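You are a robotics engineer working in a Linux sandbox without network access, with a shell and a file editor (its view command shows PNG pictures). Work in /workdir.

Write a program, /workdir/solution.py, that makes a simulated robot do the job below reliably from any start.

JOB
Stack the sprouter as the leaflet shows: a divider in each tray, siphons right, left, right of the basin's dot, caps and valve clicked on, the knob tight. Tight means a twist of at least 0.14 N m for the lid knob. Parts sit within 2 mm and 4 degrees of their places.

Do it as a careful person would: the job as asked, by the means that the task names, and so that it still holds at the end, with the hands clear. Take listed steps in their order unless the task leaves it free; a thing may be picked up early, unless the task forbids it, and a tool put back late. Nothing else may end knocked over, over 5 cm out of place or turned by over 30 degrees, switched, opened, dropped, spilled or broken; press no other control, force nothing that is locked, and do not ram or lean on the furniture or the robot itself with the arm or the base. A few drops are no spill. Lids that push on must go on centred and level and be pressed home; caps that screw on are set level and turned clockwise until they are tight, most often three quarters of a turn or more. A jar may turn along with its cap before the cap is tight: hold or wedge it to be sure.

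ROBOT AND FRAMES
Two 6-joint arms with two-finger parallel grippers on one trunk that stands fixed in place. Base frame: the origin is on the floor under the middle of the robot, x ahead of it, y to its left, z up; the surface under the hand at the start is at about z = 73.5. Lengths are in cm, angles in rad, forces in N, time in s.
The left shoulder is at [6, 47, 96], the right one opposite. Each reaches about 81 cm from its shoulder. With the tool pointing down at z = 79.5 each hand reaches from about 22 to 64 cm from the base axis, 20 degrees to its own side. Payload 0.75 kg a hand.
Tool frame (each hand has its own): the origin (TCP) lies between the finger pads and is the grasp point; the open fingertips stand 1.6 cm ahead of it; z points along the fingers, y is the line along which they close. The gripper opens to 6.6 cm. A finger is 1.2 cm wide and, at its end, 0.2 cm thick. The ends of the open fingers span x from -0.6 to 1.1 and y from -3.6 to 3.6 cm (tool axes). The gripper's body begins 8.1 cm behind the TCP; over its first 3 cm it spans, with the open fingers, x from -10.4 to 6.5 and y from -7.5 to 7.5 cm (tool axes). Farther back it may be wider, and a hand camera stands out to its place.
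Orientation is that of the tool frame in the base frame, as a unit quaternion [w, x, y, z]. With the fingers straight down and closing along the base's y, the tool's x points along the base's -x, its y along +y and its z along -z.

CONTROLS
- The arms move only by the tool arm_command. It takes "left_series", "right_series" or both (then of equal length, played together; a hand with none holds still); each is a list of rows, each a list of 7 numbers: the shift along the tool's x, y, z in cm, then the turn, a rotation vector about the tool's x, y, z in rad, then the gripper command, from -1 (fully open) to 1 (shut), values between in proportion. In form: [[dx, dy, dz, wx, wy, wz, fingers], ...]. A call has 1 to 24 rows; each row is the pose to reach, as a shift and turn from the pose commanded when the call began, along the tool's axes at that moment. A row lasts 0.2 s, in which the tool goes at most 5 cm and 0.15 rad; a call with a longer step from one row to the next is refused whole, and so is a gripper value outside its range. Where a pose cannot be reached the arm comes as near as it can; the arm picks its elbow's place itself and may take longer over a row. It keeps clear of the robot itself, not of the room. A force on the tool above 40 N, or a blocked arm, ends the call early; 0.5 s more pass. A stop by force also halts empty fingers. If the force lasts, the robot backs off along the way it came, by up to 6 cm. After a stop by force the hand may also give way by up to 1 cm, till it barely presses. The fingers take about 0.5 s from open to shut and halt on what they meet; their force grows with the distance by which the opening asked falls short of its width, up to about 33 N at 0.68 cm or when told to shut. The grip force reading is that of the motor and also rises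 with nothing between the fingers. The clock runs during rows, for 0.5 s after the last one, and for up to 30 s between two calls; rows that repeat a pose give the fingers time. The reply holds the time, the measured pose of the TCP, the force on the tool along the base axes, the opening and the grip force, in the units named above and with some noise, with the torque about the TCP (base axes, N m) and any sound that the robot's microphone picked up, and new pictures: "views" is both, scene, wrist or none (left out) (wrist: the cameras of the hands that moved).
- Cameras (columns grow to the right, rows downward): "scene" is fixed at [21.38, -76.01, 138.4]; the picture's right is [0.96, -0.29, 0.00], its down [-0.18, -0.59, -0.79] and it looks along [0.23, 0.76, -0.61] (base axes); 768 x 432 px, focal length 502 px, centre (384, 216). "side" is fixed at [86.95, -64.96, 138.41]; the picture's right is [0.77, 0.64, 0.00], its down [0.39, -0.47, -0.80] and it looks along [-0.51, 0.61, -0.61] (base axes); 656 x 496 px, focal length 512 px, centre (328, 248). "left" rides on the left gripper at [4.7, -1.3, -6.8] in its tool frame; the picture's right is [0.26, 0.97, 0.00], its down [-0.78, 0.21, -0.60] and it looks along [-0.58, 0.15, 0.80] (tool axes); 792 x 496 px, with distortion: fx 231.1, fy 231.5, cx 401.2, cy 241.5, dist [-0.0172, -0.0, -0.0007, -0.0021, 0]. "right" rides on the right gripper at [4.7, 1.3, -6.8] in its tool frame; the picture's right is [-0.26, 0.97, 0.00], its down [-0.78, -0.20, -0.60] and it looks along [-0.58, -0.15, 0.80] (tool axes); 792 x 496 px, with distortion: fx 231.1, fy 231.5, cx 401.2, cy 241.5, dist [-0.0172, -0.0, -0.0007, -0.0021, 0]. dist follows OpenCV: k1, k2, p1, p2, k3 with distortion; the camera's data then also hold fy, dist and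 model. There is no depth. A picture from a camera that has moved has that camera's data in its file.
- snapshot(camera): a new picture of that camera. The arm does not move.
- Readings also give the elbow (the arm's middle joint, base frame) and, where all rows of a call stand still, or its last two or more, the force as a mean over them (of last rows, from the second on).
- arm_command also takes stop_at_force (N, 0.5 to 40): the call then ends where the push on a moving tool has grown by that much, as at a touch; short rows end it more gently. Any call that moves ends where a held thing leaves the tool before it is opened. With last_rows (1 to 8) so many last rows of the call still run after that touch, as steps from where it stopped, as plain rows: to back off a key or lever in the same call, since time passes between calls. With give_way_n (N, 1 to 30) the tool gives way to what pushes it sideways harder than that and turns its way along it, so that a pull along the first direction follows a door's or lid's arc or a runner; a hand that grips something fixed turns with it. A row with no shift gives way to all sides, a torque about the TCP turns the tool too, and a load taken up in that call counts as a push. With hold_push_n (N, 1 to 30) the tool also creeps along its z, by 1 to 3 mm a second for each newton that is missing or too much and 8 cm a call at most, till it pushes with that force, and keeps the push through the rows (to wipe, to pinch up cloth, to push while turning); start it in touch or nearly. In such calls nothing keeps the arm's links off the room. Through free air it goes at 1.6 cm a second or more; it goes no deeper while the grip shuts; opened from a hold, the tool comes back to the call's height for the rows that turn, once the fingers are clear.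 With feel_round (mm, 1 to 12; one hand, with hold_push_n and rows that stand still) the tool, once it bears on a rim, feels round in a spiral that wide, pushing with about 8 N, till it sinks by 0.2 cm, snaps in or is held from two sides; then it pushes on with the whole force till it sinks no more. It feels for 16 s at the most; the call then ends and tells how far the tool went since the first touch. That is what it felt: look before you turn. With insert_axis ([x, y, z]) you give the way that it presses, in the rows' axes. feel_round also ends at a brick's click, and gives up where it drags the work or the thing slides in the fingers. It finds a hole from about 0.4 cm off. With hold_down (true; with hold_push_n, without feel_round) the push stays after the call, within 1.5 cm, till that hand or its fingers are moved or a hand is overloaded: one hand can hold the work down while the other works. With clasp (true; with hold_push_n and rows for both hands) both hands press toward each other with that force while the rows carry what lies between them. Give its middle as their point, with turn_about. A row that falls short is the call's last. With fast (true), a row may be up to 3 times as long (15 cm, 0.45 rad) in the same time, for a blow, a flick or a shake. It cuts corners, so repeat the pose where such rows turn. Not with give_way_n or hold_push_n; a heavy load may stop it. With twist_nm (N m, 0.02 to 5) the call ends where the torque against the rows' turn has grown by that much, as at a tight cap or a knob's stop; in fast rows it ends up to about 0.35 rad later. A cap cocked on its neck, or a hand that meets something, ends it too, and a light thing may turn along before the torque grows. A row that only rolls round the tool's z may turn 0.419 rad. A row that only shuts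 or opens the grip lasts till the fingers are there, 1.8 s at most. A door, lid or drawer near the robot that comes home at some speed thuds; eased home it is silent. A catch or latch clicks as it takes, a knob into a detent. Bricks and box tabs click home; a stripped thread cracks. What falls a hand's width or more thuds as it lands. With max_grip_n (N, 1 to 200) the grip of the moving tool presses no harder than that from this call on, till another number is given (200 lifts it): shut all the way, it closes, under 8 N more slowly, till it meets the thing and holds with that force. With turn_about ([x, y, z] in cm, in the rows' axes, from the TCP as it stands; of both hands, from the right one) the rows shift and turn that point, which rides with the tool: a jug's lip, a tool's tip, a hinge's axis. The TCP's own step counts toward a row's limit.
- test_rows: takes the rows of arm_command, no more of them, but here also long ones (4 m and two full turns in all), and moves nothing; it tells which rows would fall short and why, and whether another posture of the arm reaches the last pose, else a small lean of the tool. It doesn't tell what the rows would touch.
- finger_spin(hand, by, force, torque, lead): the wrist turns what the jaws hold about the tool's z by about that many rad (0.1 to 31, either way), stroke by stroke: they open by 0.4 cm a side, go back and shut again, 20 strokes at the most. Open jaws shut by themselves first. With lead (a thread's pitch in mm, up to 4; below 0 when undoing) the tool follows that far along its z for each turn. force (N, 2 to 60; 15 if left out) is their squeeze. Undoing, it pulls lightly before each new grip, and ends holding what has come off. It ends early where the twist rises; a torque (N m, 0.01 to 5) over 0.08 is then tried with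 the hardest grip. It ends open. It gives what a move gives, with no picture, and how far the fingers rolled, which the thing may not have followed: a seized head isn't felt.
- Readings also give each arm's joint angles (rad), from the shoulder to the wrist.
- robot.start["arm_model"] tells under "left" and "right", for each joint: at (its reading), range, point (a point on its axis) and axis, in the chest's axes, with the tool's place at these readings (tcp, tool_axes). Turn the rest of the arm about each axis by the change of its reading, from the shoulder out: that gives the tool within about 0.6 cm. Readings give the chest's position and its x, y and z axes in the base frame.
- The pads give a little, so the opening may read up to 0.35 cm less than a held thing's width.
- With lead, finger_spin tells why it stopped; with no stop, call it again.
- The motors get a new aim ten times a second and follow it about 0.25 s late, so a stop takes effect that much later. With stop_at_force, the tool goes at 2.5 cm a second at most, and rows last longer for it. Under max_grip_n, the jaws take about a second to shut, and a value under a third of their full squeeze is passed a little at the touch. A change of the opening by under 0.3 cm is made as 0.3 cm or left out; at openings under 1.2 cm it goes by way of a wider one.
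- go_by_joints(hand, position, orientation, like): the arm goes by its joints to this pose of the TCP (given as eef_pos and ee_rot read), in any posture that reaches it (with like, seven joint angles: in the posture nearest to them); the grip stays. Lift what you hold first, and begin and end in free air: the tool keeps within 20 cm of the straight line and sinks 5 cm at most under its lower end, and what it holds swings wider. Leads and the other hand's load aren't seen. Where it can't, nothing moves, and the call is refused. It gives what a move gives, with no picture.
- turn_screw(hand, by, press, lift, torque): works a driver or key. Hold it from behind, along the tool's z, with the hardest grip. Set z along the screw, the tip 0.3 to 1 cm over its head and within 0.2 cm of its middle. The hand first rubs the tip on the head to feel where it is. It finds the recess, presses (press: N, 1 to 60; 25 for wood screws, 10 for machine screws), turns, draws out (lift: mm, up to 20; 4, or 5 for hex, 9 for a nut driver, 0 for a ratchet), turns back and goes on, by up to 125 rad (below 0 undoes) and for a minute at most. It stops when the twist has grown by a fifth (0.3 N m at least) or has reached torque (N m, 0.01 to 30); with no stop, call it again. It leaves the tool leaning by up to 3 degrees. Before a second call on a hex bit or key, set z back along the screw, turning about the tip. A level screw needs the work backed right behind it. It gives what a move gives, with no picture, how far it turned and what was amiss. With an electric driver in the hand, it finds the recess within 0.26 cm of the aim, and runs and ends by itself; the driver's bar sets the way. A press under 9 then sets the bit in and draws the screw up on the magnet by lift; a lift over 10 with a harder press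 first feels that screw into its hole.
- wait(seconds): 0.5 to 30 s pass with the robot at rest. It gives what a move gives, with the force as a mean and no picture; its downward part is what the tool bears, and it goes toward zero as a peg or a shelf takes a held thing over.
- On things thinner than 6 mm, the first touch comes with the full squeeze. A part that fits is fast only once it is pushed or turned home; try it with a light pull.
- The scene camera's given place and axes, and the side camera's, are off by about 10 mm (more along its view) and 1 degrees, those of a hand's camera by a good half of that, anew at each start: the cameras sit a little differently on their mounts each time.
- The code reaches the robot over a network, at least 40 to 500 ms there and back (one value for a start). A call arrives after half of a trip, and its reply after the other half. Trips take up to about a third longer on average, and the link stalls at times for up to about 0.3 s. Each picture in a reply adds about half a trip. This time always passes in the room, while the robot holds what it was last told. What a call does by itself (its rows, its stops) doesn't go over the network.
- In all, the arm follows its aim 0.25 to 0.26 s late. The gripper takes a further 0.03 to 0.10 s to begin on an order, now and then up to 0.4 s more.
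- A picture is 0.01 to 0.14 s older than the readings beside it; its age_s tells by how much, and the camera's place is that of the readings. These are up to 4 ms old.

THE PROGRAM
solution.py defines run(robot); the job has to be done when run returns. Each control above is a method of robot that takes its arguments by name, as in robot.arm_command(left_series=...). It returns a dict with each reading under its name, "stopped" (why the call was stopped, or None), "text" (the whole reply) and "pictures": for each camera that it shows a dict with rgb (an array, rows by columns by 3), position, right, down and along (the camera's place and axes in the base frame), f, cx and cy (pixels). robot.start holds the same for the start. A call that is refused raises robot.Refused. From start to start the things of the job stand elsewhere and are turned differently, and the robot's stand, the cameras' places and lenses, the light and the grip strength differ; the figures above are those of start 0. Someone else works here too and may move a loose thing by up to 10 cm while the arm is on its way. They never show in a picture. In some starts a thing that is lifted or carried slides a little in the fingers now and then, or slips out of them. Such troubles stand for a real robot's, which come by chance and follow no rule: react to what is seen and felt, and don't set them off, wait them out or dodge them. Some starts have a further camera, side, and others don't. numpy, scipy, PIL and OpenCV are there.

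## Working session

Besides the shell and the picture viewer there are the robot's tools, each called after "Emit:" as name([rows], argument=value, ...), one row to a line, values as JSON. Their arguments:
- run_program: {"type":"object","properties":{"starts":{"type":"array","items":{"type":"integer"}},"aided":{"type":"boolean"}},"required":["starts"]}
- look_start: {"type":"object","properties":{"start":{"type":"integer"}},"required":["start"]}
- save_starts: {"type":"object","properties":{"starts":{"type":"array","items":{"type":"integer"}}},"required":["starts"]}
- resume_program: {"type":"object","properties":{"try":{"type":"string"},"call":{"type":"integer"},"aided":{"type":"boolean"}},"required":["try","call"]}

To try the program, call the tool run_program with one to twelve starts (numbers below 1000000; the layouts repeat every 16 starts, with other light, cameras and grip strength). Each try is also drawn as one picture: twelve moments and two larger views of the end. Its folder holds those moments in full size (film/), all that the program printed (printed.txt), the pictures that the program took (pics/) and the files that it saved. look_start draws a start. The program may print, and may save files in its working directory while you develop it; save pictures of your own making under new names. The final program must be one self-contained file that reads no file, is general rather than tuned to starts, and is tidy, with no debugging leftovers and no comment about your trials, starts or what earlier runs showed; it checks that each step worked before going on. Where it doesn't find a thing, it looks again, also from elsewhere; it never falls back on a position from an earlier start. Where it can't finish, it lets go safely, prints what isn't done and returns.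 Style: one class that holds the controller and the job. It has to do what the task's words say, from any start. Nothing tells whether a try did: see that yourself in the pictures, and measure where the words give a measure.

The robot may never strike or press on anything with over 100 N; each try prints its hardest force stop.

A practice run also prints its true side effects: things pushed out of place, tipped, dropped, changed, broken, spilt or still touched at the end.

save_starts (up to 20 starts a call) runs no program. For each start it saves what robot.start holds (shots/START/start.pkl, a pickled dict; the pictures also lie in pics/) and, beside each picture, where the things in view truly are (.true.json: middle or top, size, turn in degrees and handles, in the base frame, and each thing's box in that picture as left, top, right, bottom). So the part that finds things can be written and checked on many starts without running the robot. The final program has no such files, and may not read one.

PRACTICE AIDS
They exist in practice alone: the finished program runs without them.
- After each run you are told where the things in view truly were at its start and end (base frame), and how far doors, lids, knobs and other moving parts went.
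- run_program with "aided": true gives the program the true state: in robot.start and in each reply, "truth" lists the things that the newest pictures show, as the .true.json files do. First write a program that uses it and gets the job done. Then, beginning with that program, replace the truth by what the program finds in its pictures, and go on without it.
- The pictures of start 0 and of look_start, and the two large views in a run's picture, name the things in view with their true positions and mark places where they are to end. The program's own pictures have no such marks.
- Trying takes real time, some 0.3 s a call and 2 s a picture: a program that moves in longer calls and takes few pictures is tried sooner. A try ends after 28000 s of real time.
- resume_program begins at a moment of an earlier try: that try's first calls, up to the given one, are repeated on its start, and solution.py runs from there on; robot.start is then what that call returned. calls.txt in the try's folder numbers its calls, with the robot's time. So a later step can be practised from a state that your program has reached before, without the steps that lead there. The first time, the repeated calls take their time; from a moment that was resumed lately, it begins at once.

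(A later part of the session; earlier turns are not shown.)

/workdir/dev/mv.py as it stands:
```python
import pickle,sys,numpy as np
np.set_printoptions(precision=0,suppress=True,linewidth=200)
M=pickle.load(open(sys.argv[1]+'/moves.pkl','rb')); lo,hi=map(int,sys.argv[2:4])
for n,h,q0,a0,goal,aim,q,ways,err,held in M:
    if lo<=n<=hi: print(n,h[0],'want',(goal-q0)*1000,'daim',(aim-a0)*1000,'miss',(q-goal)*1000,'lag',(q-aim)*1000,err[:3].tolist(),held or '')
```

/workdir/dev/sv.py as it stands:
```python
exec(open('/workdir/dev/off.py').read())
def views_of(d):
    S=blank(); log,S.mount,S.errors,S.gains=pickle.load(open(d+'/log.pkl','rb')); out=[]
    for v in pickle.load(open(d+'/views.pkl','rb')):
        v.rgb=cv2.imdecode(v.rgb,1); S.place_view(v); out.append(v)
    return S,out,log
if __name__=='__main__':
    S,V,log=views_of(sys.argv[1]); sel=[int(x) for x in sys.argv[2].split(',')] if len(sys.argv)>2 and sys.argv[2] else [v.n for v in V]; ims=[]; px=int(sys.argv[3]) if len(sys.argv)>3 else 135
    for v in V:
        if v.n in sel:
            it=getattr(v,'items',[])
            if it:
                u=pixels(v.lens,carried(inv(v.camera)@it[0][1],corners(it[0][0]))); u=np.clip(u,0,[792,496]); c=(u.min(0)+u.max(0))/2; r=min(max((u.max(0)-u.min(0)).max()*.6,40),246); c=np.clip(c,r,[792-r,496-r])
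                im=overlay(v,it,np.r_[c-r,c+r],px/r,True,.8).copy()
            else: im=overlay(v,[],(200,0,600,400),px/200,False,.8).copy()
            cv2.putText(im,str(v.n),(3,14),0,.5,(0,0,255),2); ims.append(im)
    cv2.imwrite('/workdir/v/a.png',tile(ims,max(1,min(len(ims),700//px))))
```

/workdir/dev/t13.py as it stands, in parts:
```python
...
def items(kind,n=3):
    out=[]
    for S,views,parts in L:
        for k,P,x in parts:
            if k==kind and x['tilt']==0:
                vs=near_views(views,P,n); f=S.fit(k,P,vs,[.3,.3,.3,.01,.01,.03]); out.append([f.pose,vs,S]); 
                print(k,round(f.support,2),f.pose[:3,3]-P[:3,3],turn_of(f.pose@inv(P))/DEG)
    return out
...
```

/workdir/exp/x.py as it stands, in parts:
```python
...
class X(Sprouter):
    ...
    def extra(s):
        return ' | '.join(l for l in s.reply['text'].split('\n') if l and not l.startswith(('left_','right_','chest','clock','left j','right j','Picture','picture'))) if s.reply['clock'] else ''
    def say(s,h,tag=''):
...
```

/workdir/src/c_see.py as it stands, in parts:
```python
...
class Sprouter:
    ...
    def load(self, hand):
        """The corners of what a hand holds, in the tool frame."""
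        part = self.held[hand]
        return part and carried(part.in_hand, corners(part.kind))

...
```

Emit:
resume_program(try="runs/012_start2", call=39, aided=true)

```text
start 2: the program ran to its end; ended at 323 s after 101 calls; force stops 1, the hardest at 40 N; side effects: none; picture: runs/013_start2/film.png
truly, at the start (base frame, cm): sprouter basin middle [51.8, -0.3, 75.5], turned -100.0 degrees; seed tray middle [42.7, 23.2, 76.3], turned -87.0 degrees; tray divider middle [56.1, -36.4, 75.6], turned -91.0 degrees; seed tray middle [38.4, 45.7, 76.1], turned 48.0 degrees; tray divider middle [56.0, -39.9, 75.6], turned -91.0 degrees; seed tray middle [57.6, 24.1, 76.3], turned -87.0 degrees; tray divider middle [56.0, -43.4, 75.6], turned -91.0 degrees; water tank middle [56.8, 38.7, 76.8], turned -87.0 degrees; sprouter lid middle [56.1, -16.0, 75.8], turned 179.0 degrees; siphon cap middle [45.2, -22.8, 75.5], turned -91.0 degrees; siphon cap middle [45.2, -27.8, 75.5], turned -91.0 degrees; siphon cap middle [45.1, -32.8, 75.5], turned -91.0 degrees; drip valve middle [31.1, -29.3, 74.5], turned -159.0 degrees; lid knob middle [35.3, -39.8, 75.9], turned 40.0 degrees; sprouter parts board middle [49.6, -32.8, 74.4], turned -91.0 degrees; sprouter parts board middle [49.7, 30.9, 74.0], turned -87.0 degrees
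truly, at the end (base frame, cm): sprouter basin middle [37.9, -0.6, 75.5], turned -91.0 degrees; seed tray middle [37.9, -0.6, 78.8], turned -91.0 degrees; tray divider middle [37.9, -0.6, 78.7], turned 89.0 degrees; seed tray middle [38.4, 45.7, 76.1], turned 48.0 degrees; tray divider middle [56.0, -39.9, 75.6], turned -91.0 degrees; seed tray middle [57.6, 24.1, 76.3], turned -87.0 degrees; tray divider middle [56.0, -43.4, 75.6], turned -91.0 degrees; water tank middle [56.8, 38.7, 76.8], turned -87.0 degrees; sprouter lid middle [56.1, -16.0, 75.8], turned 179.0 degrees; siphon cap middle [45.2, -22.8, 75.5], turned -91.0 degrees; siphon cap middle [37.8, -3.4, 78.6], turned -88.0 degrees; siphon cap middle [45.1, -32.8, 75.5], turned -91.0 degrees; drip valve middle [31.1, -29.3, 74.5], turned -159.0 degrees; lid knob middle [35.3, -39.8, 75.9], turned 40.0 degrees; sprouter parts board middle [49.7, 30.9, 74.0], turned -87.0 degrees; sprouter parts board middle [49.6, -32.8, 74.4], turned -91.0 degrees
r: 1, the hardest at 40 N
  > 114 stops so far: 1, the hardest at 40 N
  > 115 stops so far: 1, the hardest at 40 N
  fit 115 tray/2 0.50 seen 1.90: -0.1 0.1 -0.2 -0.1 0.1 0.2
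  > 116 stops so far: 1, the hardest at 40 N
  > 117 stops so far: 1, the hardest at 40 N
  > 118 stops so far: 1, the hardest at 40 N
  > 119 stops so far: 1, the hardest at 40 N
  hover 0 -0.2 30.3 0 -0.1 0
  > 120 the right tool went since the first touch: [0.06, 0.1, -0.05] | stops so far: 1, the hardest at 40 N
  pushed 0.8 2.1 -1.8 0.4 -0.3 -0.5
   120 F [-0.97, -0.98, 9.09] w 0.2
  > 121 stops so far: 1, the hardest at 40 N
  > 122 stops so far: 1, the hardest at 40 N
  > 123 stops so far: 1, the hardest at 40 N
  > 124 stops so far: 1, the hardest at 40 N
  > 125 stops so far: 1, the hardest at 40 N
  fit 125 divider/2 0.40 seen 2.00: -3.3 2.2 -2.1 0.3 -0.1 -0.9
  > 126 stops so far: 1, the hardest at 40 N
  > 127 stops so far: 1, the hardest at 40 N
tray left cost 0.52 call 127
  > 128 stops so far: 1, the hardest at 40 N
  > 129 stops so far: 1, the hardest at 40 N
  > 130 stops so far: 1, the hardest at 40 N
  fit 130 tray/2 0.61 seen 1.66: 0.3 0.1 -0.1 0.5 -0.3 -0.1
  > 131 stops so far: 1, the hardest at 40 N
  > 132 stops so far: 1, the hardest at 40 N
  fit 132 tray/1 0.20 seen 0.46: 0 0.1 0.1 0 0.1 0
   the tray has moved
  > 133 stops so far: 1, the hardest at 40 N
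  > 134 stops so far: 1, the hardest at 40 N
  > 135 stops so far: 1, the hardest at 40 N
  > 136 stops so far: 1, the hardest at 40 N
  fit 136 tray/2 0.68 seen 1.66: -0.3 -0.3 0.3 0.2 -0.2 0
  > 137 stops so far: 1, the hardest at 40 N
  > 138 stops so far: 1, the hardest at 40 N
  fit 138 tray/1 0.15 seen 0.46: 0.3 0.1 0 0 0.1 0
   the tray has moved
  > 139 stops so far: 1, the hardest at 40 N
  > 140 stops so far: 1, the hardest at 40 N
  held 140 F [5.7, -4.2, -0.1] w 6.57
Traceback (most recent call last):
  File "solution.py", line 1148, in run
    try: job(S)
         ~~~^^^
  File "solution.py", line 1196, in job
    box_on(S,'tray',3.2,[np.pi])
    ~~~~~~^^^^^^^^^^^^^^^^^^^^^^
  File "solution.py", line 1183, in box_on
    p=take(S,t,[frame(base.pose[:3,3]+dz*UP,B[:3,:3])@spun(y) for y in yaws]); h=p.hand
  File "solution.py", line 1170, in take
    S.say(h,'held'); S.held[h]=None; S.view(h).items=[(part.kind,S.pose(h)@part.in_hand)]; S.held[h]=part
                                                                           ^^^^^^^^^^^^
AttributeError: 'Record' object has no attribute 'in_hand'
```

```bash
cd /workdir; sed -i "s/'Picture','picture')/'Picture','picture','stops so far')/" exp/x.py; grep -v '^  > [0-9]* stops so far' runs/013_start2/printed.txt | head -60; sed -i 's/pickle.load(open(d+.\/log.pkl.,.rb.))/load(d+"\/log.pkl")/; s/pickle.load(open(d+.\/views.pkl.,.rb.))/load(d+"\/views.pkl")/; 1a exec(open("/workdir/dev/harness.py").read())' dev/sv.py; export OMP_NUM_THREADS=1; python3 dev/sv.py runs/013_start2 "" 135
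```

```text
nearest checkpoint ['/workdir/runs/012_start2/ck_stock_39_105.9_27.95_-45.1.pkl'] 105.9
[36.8  -0.4  75.53] -90.0
basin right cost 0.77 call 39
  fit 42 basin/2 0.50 seen 1.95: 0.3 -0.2 -0.4 0.2 -0.1 -0.1
  fit 44 basin/1 0.42 seen 0.74: 0.2 -0.6 0.4 -0.2 0 0
  held 47 F [13.7, 13.3, -15.0] w 0.76
  down 5.2 -4.8 -1.7 -0.5 0.6 -1
  fit 61 basin/2 0.48 seen 1.94: 5.5 -5.1 -0.3 0 0 -0.9
tray left cost 0.0 call 63
  fit 65 tray/2 0.57 seen 1.81: -0.6 0.2 -0.5 0.1 0 0
  fit 67 tray/1 0.44 seen 0.39: 0.2 -0.6 -0.2 -0.1 0 0
  held 70 F [-0.1, -0.1, -5.2] w 0.2
  fit 72 basin/2 0.58 seen 0.56: 0.2 0 -0.2 0 0.1 0.2
  hover -0.2 0 9.5 0 0.1 0
  down 0.7 -0.4 -3.2 -0.1 0 0
   77 F [-0.4, -1.0, 4.5] w 0.2
  fit 81 tray/2 0.72 seen 1.62: 0 -0.7 -4.4 0 -0.2 -0.2
cap right cost 0.0 call 82
  fit 84 cap/2 0.50 seen 2.00: -1.3 -0.2 -1.5 -1.5 1.5 -1.6
  fit 86 cap/1 0.58 seen 1.00: -0.4 0.9 -1.9 -0.2 0 0.3
  held 89 F [1.1, -0.2, -4.2] w 1.42
  fit 91 tray/2 0.55 seen 1.74: -0.2 1.1 1.1 0.1 -0.1 -0.1
  hover -1.3 -0.5 13.9 -0.3 0.1 0
  > 100 the right tool went since the first touch: [-0.04, -0.01, -0.1] | heard: snap | stops so far: 1, the hardest at 40 N | stopped in row 3 (right hand): it sank and bears again, or is held from two sides; the commanded pose is now the measured one
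  pushed -0.3 1.9 -3.5 -0.1 -0.4 -0.2
   100 F [-0.66, -0.51, 8.99] w 1.42
  fit 105 cap/2 0.43 seen 2.00: 0.1 2 -2.3 -0.1 0.1 1.9
divider right cost 0.06 call 105
  fit 107 divider/2 0.37 seen 2.00: -0.7 -0.3 -1.6 -0.9 0.1 -0.5
  fit 109 divider/1 0.58 seen 1.00: -1.4 -0.1 -3.6 0.2 -0.1 0.3
  held 112 F [2.0, 0.2, -3.8] w 0.2
  fit 115 tray/2 0.50 seen 1.90: -0.1 0.1 -0.2 -0.1 0.1 0.2
  hover 0 -0.2 30.3 0 -0.1 0
  > 120 the right tool went since the first touch: [0.06, 0.1, -0.05] | stops so far: 1, the hardest at 40 N
  pushed 0.8 2.1 -1.8 0.4 -0.3 -0.5
   120 F [-0.97, -0.98, 9.09] w 0.2
  fit 125 divider/2 0.40 seen 2.00: -3.3 2.2 -2.1 0.3 -0.1 -0.9
tray left cost 0.52 call 127
  fit 130 tray/2 0.61 seen 1.66: 0.3 0.1 -0.1 0.5 -0.3 -0.1
  fit 132 tray/1 0.20 seen 0.46: 0 0.1 0.1 0 0.1 0
   the tray has moved
  fit 136 tray/2 0.68 seen 1.66: -0.3 -0.3 0.3 0.2 -0.2 0
  fit 138 tray/1 0.15 seen 0.46: 0.3 0.1 0 0 0.1 0
   the tray has moved
  held 140 F [5.7, -4.2, -0.1] w 6.57
Traceback (most recent call last):
  File "solution.py", line 1148, in run
    try: job(S)
         ~~~^^^
  File "solution.py", line 1196, in job
    box_on(S,'tray',3.2,[np.pi])
    ~~~~~~^^^^^^^^^^^^^^^^^^^^^^
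  File "solution.py", line 1183, in box_on
    p=take(S,t,[frame(base.pose[:3,3]+dz*UP,B[:3,:3])@spun(y) for y in yaws]); h=p.hand
  File "solution.py", line 1170, in take
    S.say(h,'held'); S.held[h]=None; S.view(h).items=[(part.kind,S.pose(h)@part.in_hand)]; S.held[h]=part
                                                                           ^^^^^^^^^^^^
AttributeError: 'Record' object has no attribute 'in_hand'
```

View /workdir/v/a.png

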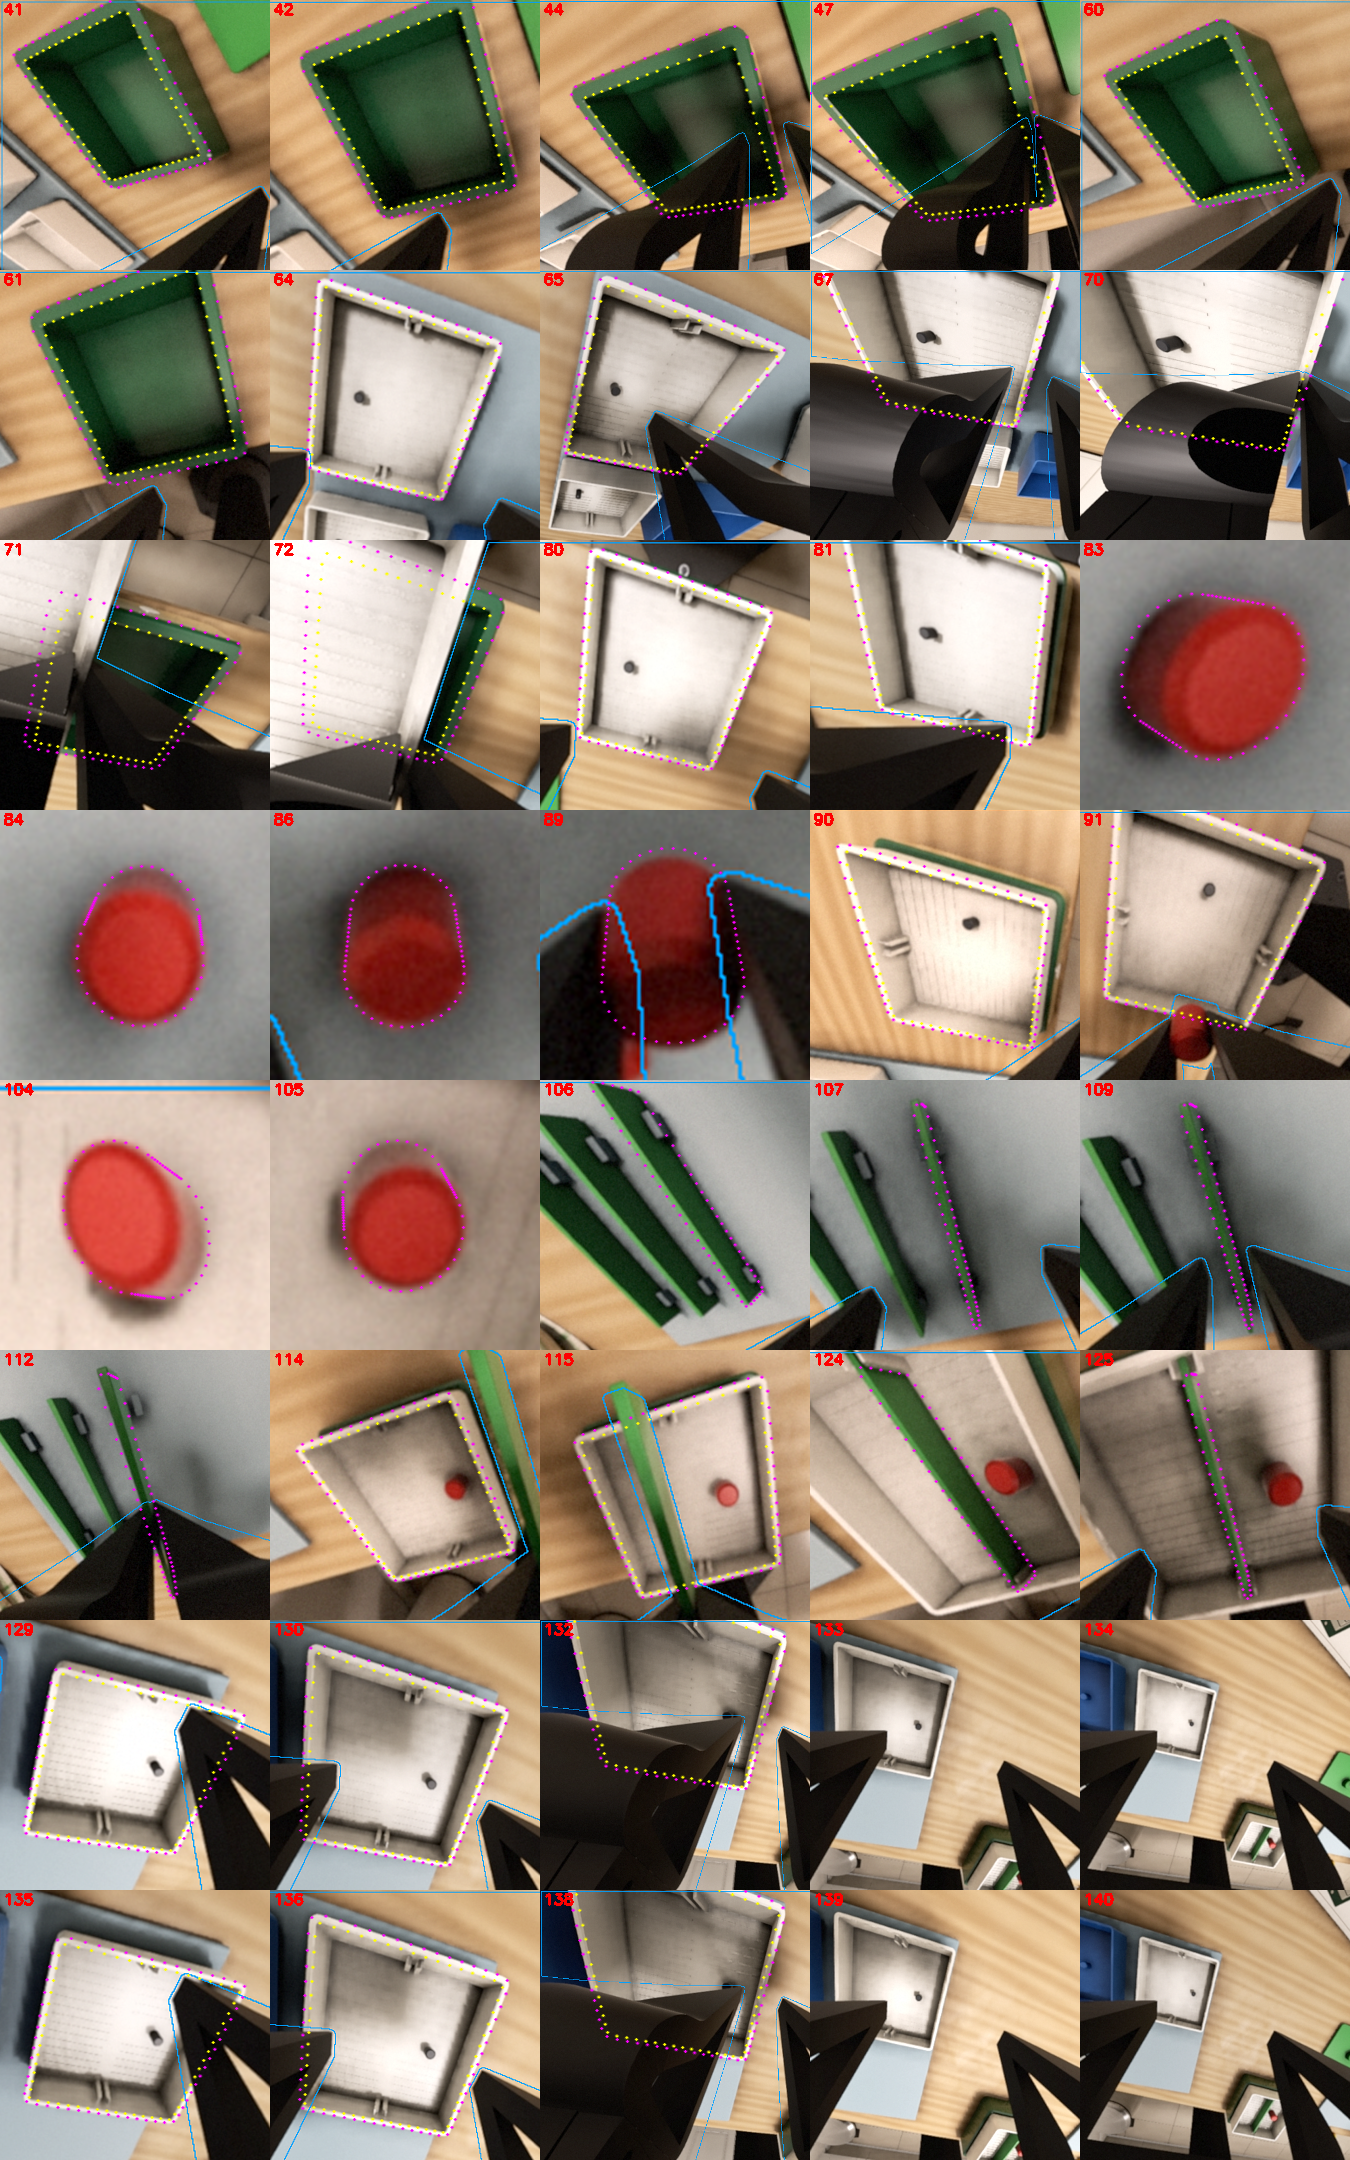

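```bash
cd /workdir; grep -m2 'stops so far' runs/013_start2/printed.txt; python3 dev/mv.py runs/013_start2 44 60; cat > dev/lg.py <<'EOF'
import pickle,sys
log=pickle.load(open(sys.argv[1]+'/log.pkl','rb'))[0]; lo,hi=map(int,sys.argv[2:4]); h=sys.argv[4]
for n,k,a,o in log:
    if lo<=n<=hi:
        t=' | '.join(l for l in o['text'].split('\n') if l and not l.startswith(('left_','right_','chest','clock','left j','right j','stops so')))
        print(n,k[:4],o['clock'],o[h+'_eef_pos'],'F',o[h+'_force'],'M',o[h+'_moment'],'w',o[h+'_grip_width'],{x:y for x,y in a.items() if x not in('views','position','orientation','hand','insert_axis')} or '',t[:200])
EOF
python3 dev/lg.py runs/013_start2 45 59 right; python3 dev/lg.py runs/013_start2 92 102 right;  python3 dev/lg.py runs/013_start2 119 122 right
```

```text
  > 48 stops so far: 1, the hardest at 40 N | stopped in row 2 (right hand): the force on the tool passed its limit at 40 N (the readings are from after the stop); the commanded pose is now the measured one
  > 49 stops so far: 1, the hardest at 40 N
44 r want [  2.  34.  14.  -5. -42.   6.] daim [  6.  33.  30.  -9. -56.  15.] miss [ 1.  6. -5.  0.  6.  4.] lag [-3. 13. -2.  3. 10.  0.] [-0.9, -0.2, -2.2] 
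45 r want [ -1.  35.  14.  -5. -55.   6.] daim [ -5.  37.  11.  -4. -51.  10.] miss [-2. -0. -3.  3.  0. -3.] lag [ 1. 11. -2.  5.  7. -8.] [0.8, 0.2, 1.1] 
47 r want [  0. -60. -19.   6.  78. -16.] daim [ -0. -91. -34.  13.  84. -24.] miss [-0. 45.  9.  2. -4. -2.] lag [ 1. 89. 22. -1. -3. -1.] [-6.5, -6.2, -29.7] basin
48 r want [ 194. -377.  647.  -42. -305.  103.] daim [ 21.  40.  64.  -5. -39.  19.] miss [-174.  364. -595.   38.  272.  -86.] lag [-1. 36. 10.  1.  2. -3.] [117.6, -1.0, -33.7] basin
49 r want [ 174. -340.  600.  -44. -301.   94.] daim [ 176. -350.  607.  -47. -304.   97.] miss [-16.  31.  -7.   5.   9.  -4.] lag [-19.  77.  -4.   8.  14.  -9.] [3.3, -8.2, -14.1] basin
50 r want [ 15. -12.  10.  -9. -30.  11.] daim [ -0.  19.   3.  -4. -21.   7.] miss [-16.  12.  -9.  11.  10.  -7.] lag [-19.  58.  -6.  15.  15. -12.] [4.7, -5.1, -4.2] basin
51 r want [ 16.   2.  10. -15. -25.  11.] daim [ -0.  42.   1.  -3. -15.   5.] miss [-15.  12.   2.   7.   4.   6.] lag [-19.  30.   5.  10.   9.   1.] [3.3, -7.5, -6.9] basin
52 r want [  0.   0.  -0.  40. -28. -57.] daim [  0.   0.   0.  52. -24. -56.] miss [-10.  -0.  -2.  -9.  24.  20.] lag [-29.  30.   3. -11.  29.  20.] [3.5, -7.5, 0.3] basin
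53 r want [  0.   0.  -0.  42. -25. -51.] daim [  0.   0.   0.  34.  -0. -31.] miss [-11.   1.  -5.  -4.  19.   6.] lag [-40.  31.  -2.  -6.  24.   6.] [3.9, -5.5, 0.5] basin
54 r want [  0.  -0.  -0.  40. -14. -38.] daim [  0.   0.   0.  36.   6. -32.] miss [ -8.  -0.  -1. -11.  13.   5.] lag [-48.  30.  -3. -14.  18.   5.] [3.8, -5.3, 0.3] basin
55 r want [  0.   0.  -0.  39. -12. -30.] daim [  0.   0.   0.  28.   1. -25.] miss [ -7.   1.  -2. -15.  14.   8.] lag [-55.  31.  -6. -18.  19.   8.] [3.7, -5.0, 0.2] basin
56 r want [  51.    7.    9. -133.  -16.  138.] daim [  -0.   20.    1. -154.   -2.  151.] miss [-15.  -0. -10.  10.  22.  -8.] lag [-18.  17.  -7.  13.  27. -13.] [5.2, -4.8, 2.3] basin
58 r want [  0. -97. -12.  20. 106. -32.] daim [   0. -106.  -35.   32.  120.  -36.] miss [ -0.  20. -19.  14.  14.  -0.] lag [-17.  66.  -3.  11.  13.  -0.] [-1.0, 1.5, -5.5] 
60 r want [ -32. -346.  522.  -42. -169.   20.] daim [ -38. -351.  525.  -41. -177.   20.] miss [ -1. -13.  -2.   4.   0.  -2.] lag [ 2. 24.  1.  7.  5. -8.] [1.0, 2.0, 5.8] 
45 arm_ 119.8 [50.19, -5.7, 77.09] F [0.2, 0.7, 2.4] M [-0.09, 0.15, -0.02] w 2.81  
46 arm_ 121.1 [50.19, -5.74, 77.01] F [-5.5, -5.1, 4.5] M [0.07, -0.08, 0.01] w 0.76  
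47 arm_ 123.3 [49.54, -6.36, 78.02] F [13.7, 13.3, -15.0] M [-0.17, -0.07, 0.03] w 0.76  
48 arm_ 124.3 [48.32, -5.95, 77.27] F [-8.9, -7.1, 2.0] M [0.33, -0.21, 0.27] w 0.79  stopped in row 2 (right hand): the force on the tool passed its limit at 40 N (the readings are from after the stop); the commanded pose is now the measured one
49 arm_ 128.7 [36.81, -6.62, 77.96] F [5.4, 8.8, -8.9] M [-0.44, 0.11, -0.02] w 0.76  
50 arm_ 129.7 [36.95, -6.31, 77.96] F [2.9, 4.1, -5.0] M [-0.38, 0.14, -0.02] w 0.76  
51 arm_ 131.2 [36.81, -6.55, 76.99] F [-1.4, -3.9, 3.2] M [0.01, 0.38, 0.04] w 0.76  
52 arm_ 132.2 [36.89, -6.54, 76.98] F [-6.3, -11.1, 14.7] M [-0.5, -0.12, -0.14] w 0.76  
53 arm_ 133.2 [36.98, -6.37, 77.0] F [-5.9, -13.9, 10.2] M [-0.29, -0.46, -0.03] w 0.79  
54 arm_ 134.1 [37.01, -6.37, 77.0] F [-2.1, -11.0, 9.6] M [-0.42, -0.47, -0.04] w 0.79  
55 arm_ 135.1 [37.03, -6.36, 77.0] F [0.9, -10.1, 9.8] M [-0.53, -0.37, -0.04] w 0.79  
56 arm_ 136.7 [37.0, -6.28, 76.91] F [-10.3, -14.0, 19.4] M [0.14, 0.16, 0.02] w 0.76  
57 arm_ 138.1 [36.9, -6.33, 75.99] F [-0.9, -1.0, 2.2] M [-0.12, 0.01, -0.01] w 1.98  
58 arm_ 140.2 [36.8, -6.18, 80.43] F [0.2, -0.2, -4.5] M [0.12, -0.14, 0.04] w 1.98  
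59 go_b 141.0 [36.54, -5.35, 81.93] F [4.8, 7.6, -2.2] M [-0.12, 0.09, -0.02] w 1.98  
92 arm_ 208.8 [37.43, -3.09, 84.78] F [6.1, 10.6, -2.1] M [-0.13, 0.04, 0.06] w 1.42  
93 arm_ 210.6 [37.31, -3.07, 83.59] F [-0.3, 0.0, 1.2] M [-0.16, 0.07, 0.02] w 1.42  
94 arm_ 211.8 [37.34, -2.99, 82.65] F [0.7, 2.1, 2.3] M [-0.07, 0.14, -0.03] w 1.42  
95 arm_ 212.7 [37.34, -2.96, 81.9] F [0.7, 1.4, 2.2] M [-0.09, 0.13, -0.01] w 1.42  
96 arm_ 213.7 [37.18, -3.26, 81.6] F [-3.1, -4.8, 0.6] M [0.12, -0.07, 0.01] w 1.42  
97 arm_ 214.7 [37.2, -3.24, 81.44] F [-5.5, -7.5, 0.6] M [0.02, -0.11, 0.01] w 1.42  
98 arm_ 215.7 [37.28, -2.95, 81.43] F [1.9, 2.3, 1.9] M [-0.09, 0.13, 0.01] w 1.42  
99 arm_ 216.6 [37.16, -3.11, 81.24] F [2.4, 3.2, 0.3] M [0.12, -0.03, -0.02] w 1.42  
100 arm_ 226.7 [37.26, -2.88, 79.5] F [-4.2, -6.1, 1.0] M [0.17, -0.14, 0.03] w 1.42 {'hold_push_n': 25, 'feel_round': 3} the right tool went since the first touch: [-0.04, -0.01, -0.1] | heard: snap | stopped in row 3 (right hand): it sank and bears again, or is held from two sides; the commanded pose is now the measure
101 arm_ 228.1 [37.29, -2.92, 79.53] F [-1.5, -1.1, 0.7] M [0.0, 0.07, -0.03] w 2.61  
102 arm_ 230.1 [37.3, -2.81, 84.18] F [0.9, 1.0, -4.4] M [0.08, -0.12, 0.01] w 2.61  
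119 arm_ 262.7 [37.01, -0.41, 82.75] F [1.1, 1.2, 2.0] M [-0.17, 0.06, 0.02] w 0.2  
120 arm_ 281.9 [37.1, -0.19, 79.55] F [-7.2, -9.2, 10.7] M [0.1, -0.22, 0.07] w 0.2 {'hold_push_n': 8, 'feel_round': 3} the right tool went since the first touch: [0.06, 0.1, -0.05]
121 arm_ 283.1 [37.07, -0.22, 79.12] F [-3.4, -4.2, 8.4] M [0.01, -0.07, 0.07] w 1.39  
122 arm_ 285.1 [36.86, -0.52, 82.33] F [0.7, 1.6, -4.0] M [0.12, -0.13, 0.01] w 1.39  
```

```bash
cd /workdir; python3 dev/lg.py runs/010_start5 42 56 right; python3 dev/mv.py runs/010_start5 44 54; ls runs/013_start2 runs/013_start2/film; cat runs/013_start2/calls.txt | sed -n 44,52p | cut -c1-250
```

```text
42 arm_ 114.7 [47.47, -13.44, 82.14] F [2.8, 1.4, -4.3] M [0.0, -0.05, 0.01] w 2.79  
43 arm_ 116.9 [47.63, -13.58, 79.76] F [0.9, 2.1, 2.1] M [-0.09, 0.16, 0.02] w 2.79  
44 arm_ 118.6 [47.64, -13.58, 77.1] F [0.3, 0.8, 1.9] M [-0.18, 0.1, 0.04] w 2.79  
45 arm_ 120.0 [47.61, -13.53, 77.03] F [-2.0, -2.2, 5.3] M [0.09, -0.45, 0.01] w 0.77  
46 arm_ 122.3 [47.18, -13.9, 79.98] F [1.0, 0.6, -10.0] M [-0.2, -0.14, 0.05] w 0.77  
47 arm_ 124.5 [34.15, -10.89, 79.06] F [5.5, 7.9, -8.5] M [-0.41, 0.11, 0.0] w 0.77  
48 arm_ 125.9 [34.47, -10.51, 78.75] F [0.4, 1.3, -1.6] M [-0.52, 0.09, 0.03] w 0.77  
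49 arm_ 127.2 [34.32, -10.7, 77.23] F [-4.1, -5.3, -2.6] M [-0.41, 0.09, 0.05] w 0.77  
50 arm_ 128.2 [34.5, -10.52, 77.08] F [-1.1, -0.6, 1.4] M [-0.43, 0.48, 0.06] w 0.77  
51 arm_ 130.3 [34.45, -10.53, 77.06] F [-1.5, -1.3, 0.7] M [0.12, -0.15, 0.0] w 1.98  
52 arm_ 132.5 [34.68, -10.3, 82.19] F [0.7, -0.2, -4.9] M [0.14, -0.11, 0.07] w 1.98  
53 go_b 133.4 [34.64, -10.35, 81.98] F [0.8, 1.2, 2.3] M [0.01, -0.03, -0.03] w 1.98  
54 arm_ 135.3 [29.51, -20.33, 90.68] F [4.0, 5.3, -1.8] M [0.11, -0.17, 0.07] w 6.6  
55 arm_ 137.8 [34.38, -0.53, 90.87] F [-6.0, -8.7, -1.5] M [0.17, 0.0, -0.01] w 6.6  
56 arm_ 142.7 [35.53, -37.46, 102.83] F [6.0, 1.7, 1.4] M [0.0, -0.14, 0.03] w 6.6  
44 r want [  1.  45.   7.   2. -50.  -3.] daim [  1.  45.   7.   8. -50.  -8.] miss [-1.  2. -1. -1. -1.  1.] lag [ 1. 10. -3. -9.  4.  5.] [0.8, -0.5, -0.7] 
46 r want [  0. -66. -17.   0.  83.  -0.] daim [  0. -96. -30.   0.  88.  -0.] miss [-2. 16.  7.  3.  6. -3.] lag [-0. 56. 19. -3. -1. -3.] [-4.4, -3.8, -10.5] basin
47 r want [ 238. -233.  454.  -21. -276.  257.] daim [ 241. -210.  472.  -26. -279.  257.] miss [ 2. 17.  1. -4.  4.  2.] lag [-1. 49.  2. -2.  6. -0.] [-2.6, -3.1, -8.0] basin
48 r want [ -2.  13.   4.   4. -39.  -1.] daim [ -7.  40.   4.   9. -40.  -7.] miss [ -0. -12.   7.   0.  -8.   1.] lag [ 4. 11.  9. -7. -1.  6.] [0.7, 0.7, 3.9] basin
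49 r want [  0.  33.  -4.  -1. -15.  -1.] daim [  0.  32. -16.  -1. -15.  -1.] miss [-1.  4. -1.  2.  6. -6.] lag [ 3. 14. 19. -5.  5.  0.] [-0.8, -1.1, -1.3] basin
50 r want [  1.   9.   2.  -3. -20.   7.] daim [  1.   9.  14.  -8. -20.  12.] miss [-1. -7.  1.  1. -1. -8.] lag [  2.   7.   8.   2.   4. -13.] [1.1, 0.7, 3.2] basin
52 r want [  1. -98. -21.   2. 119.  -3.] daim [   1. -124.  -33.    8.  124.   -8.] miss [ 1.  1. -6. -6. -3. 17.] lag [ 2. 34. 14. -5. -2.  6.] [2.2, 1.9, 1.4] 
54 r want [ -60. -462.  384.    5.   87.  -72.] daim [ -62. -479.  383.    7.   90.  -74.] miss [ 1.  8. -4.  5. -6. -1.] lag [ 4. 30. -2.  2. -9.  2.] [0.3, 2.3, -1.8] 
runs/013_start2:
calls.txt
ck_basin1_61_144.2_27.92_-5.72.pkl
ck_cap3_105_233.3_28.31_-0.74.pkl
ck_divider4_125_289.2_28.33_-0.29.pkl
ck_overcap_99_216.6_28.32_-3.11.pkl
ck_overdivider_119_262.7_28.33_-0.41.pkl
ck_tray2_81_183.4_38.27_-44.79.pkl
film
film.png
log.pkl
moves.pkl
pics
printed.txt
solution.py
views.pkl

runs/013_start2/film:
00_0s.png
01_18s.png
02_38s.png
03_66s.png
04_86s.png
05_106s.png
06_129s.png
07_152s.png
08_181s.png
09_227s.png
10_282s.png
11_323s.png
44 118.1 s arm_command
45 119.8 s arm_command
46 121.1 s arm_command
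47 123.3 s arm_command
48 124.3 s arm_command
49 128.7 s arm_command
50 129.7 s arm_command
51 131.2 s arm_command
52 132.2 s arm_command
```

```bash
cd /workdir; ls runs/013_start2/pics | head; python3 - <<'EOF'
import cv2,glob,numpy as np,pickle
a=cv2.imread('runs/013_start2/film/06_129s.png'); fs=sorted(glob.glob('runs/013_start2/pics/*right.png')); print(fs[:8],a.shape)
b=cv2.imread([f for f in fs if '000' not in f][3]) 
h=420; r=lambda i:cv2.resize(i,(int(i.shape[1]*h/i.shape[0]),h))
cv2.imwrite('v/a.png',np.hstack([r(a),r(b)]))
log=pickle.load(open('runs/013_start2/log.pkl','rb'))[0]
for n,k,a,o in log:
    if 45<=n<=50: print(n,o['right_joint angles'])
EOF
```

```text
058_right.json
058_right.png
060_right.json
060_right.png
062_right.json
062_right.png
066_right.json
066_right.png
081_right.json
081_right.png
['runs/013_start2/pics/058_right.png', 'runs/013_start2/pics/060_right.png', 'runs/013_start2/pics/062_right.png', 'runs/013_start2/pics/066_right.png', 'runs/013_start2/pics/081_right.png', 'runs/013_start2/pics/082_right.png', 'runs/013_start2/pics/109_right.png', 'runs/013_start2/pics/111_right.png'] (400, 640, 3)
45 [0.806, 1.045, 0.0, 0.843, -0.185, 1.11, -2.056]
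46 [0.806, 1.045, 0.0, 0.843, -0.185, 1.11, -2.056]
47 [0.806, 1.031, 0.0, 0.831, -0.176, 1.185, -2.075]
48 [0.826, 1.018, 0.0, 0.885, -0.182, 1.15, -2.056]
49 [0.984, 0.71, 0.0, 1.475, -0.218, 0.86, -1.967]
50 [0.984, 0.71, 0.0, 1.478, -0.22, 0.84, -1.96]
```

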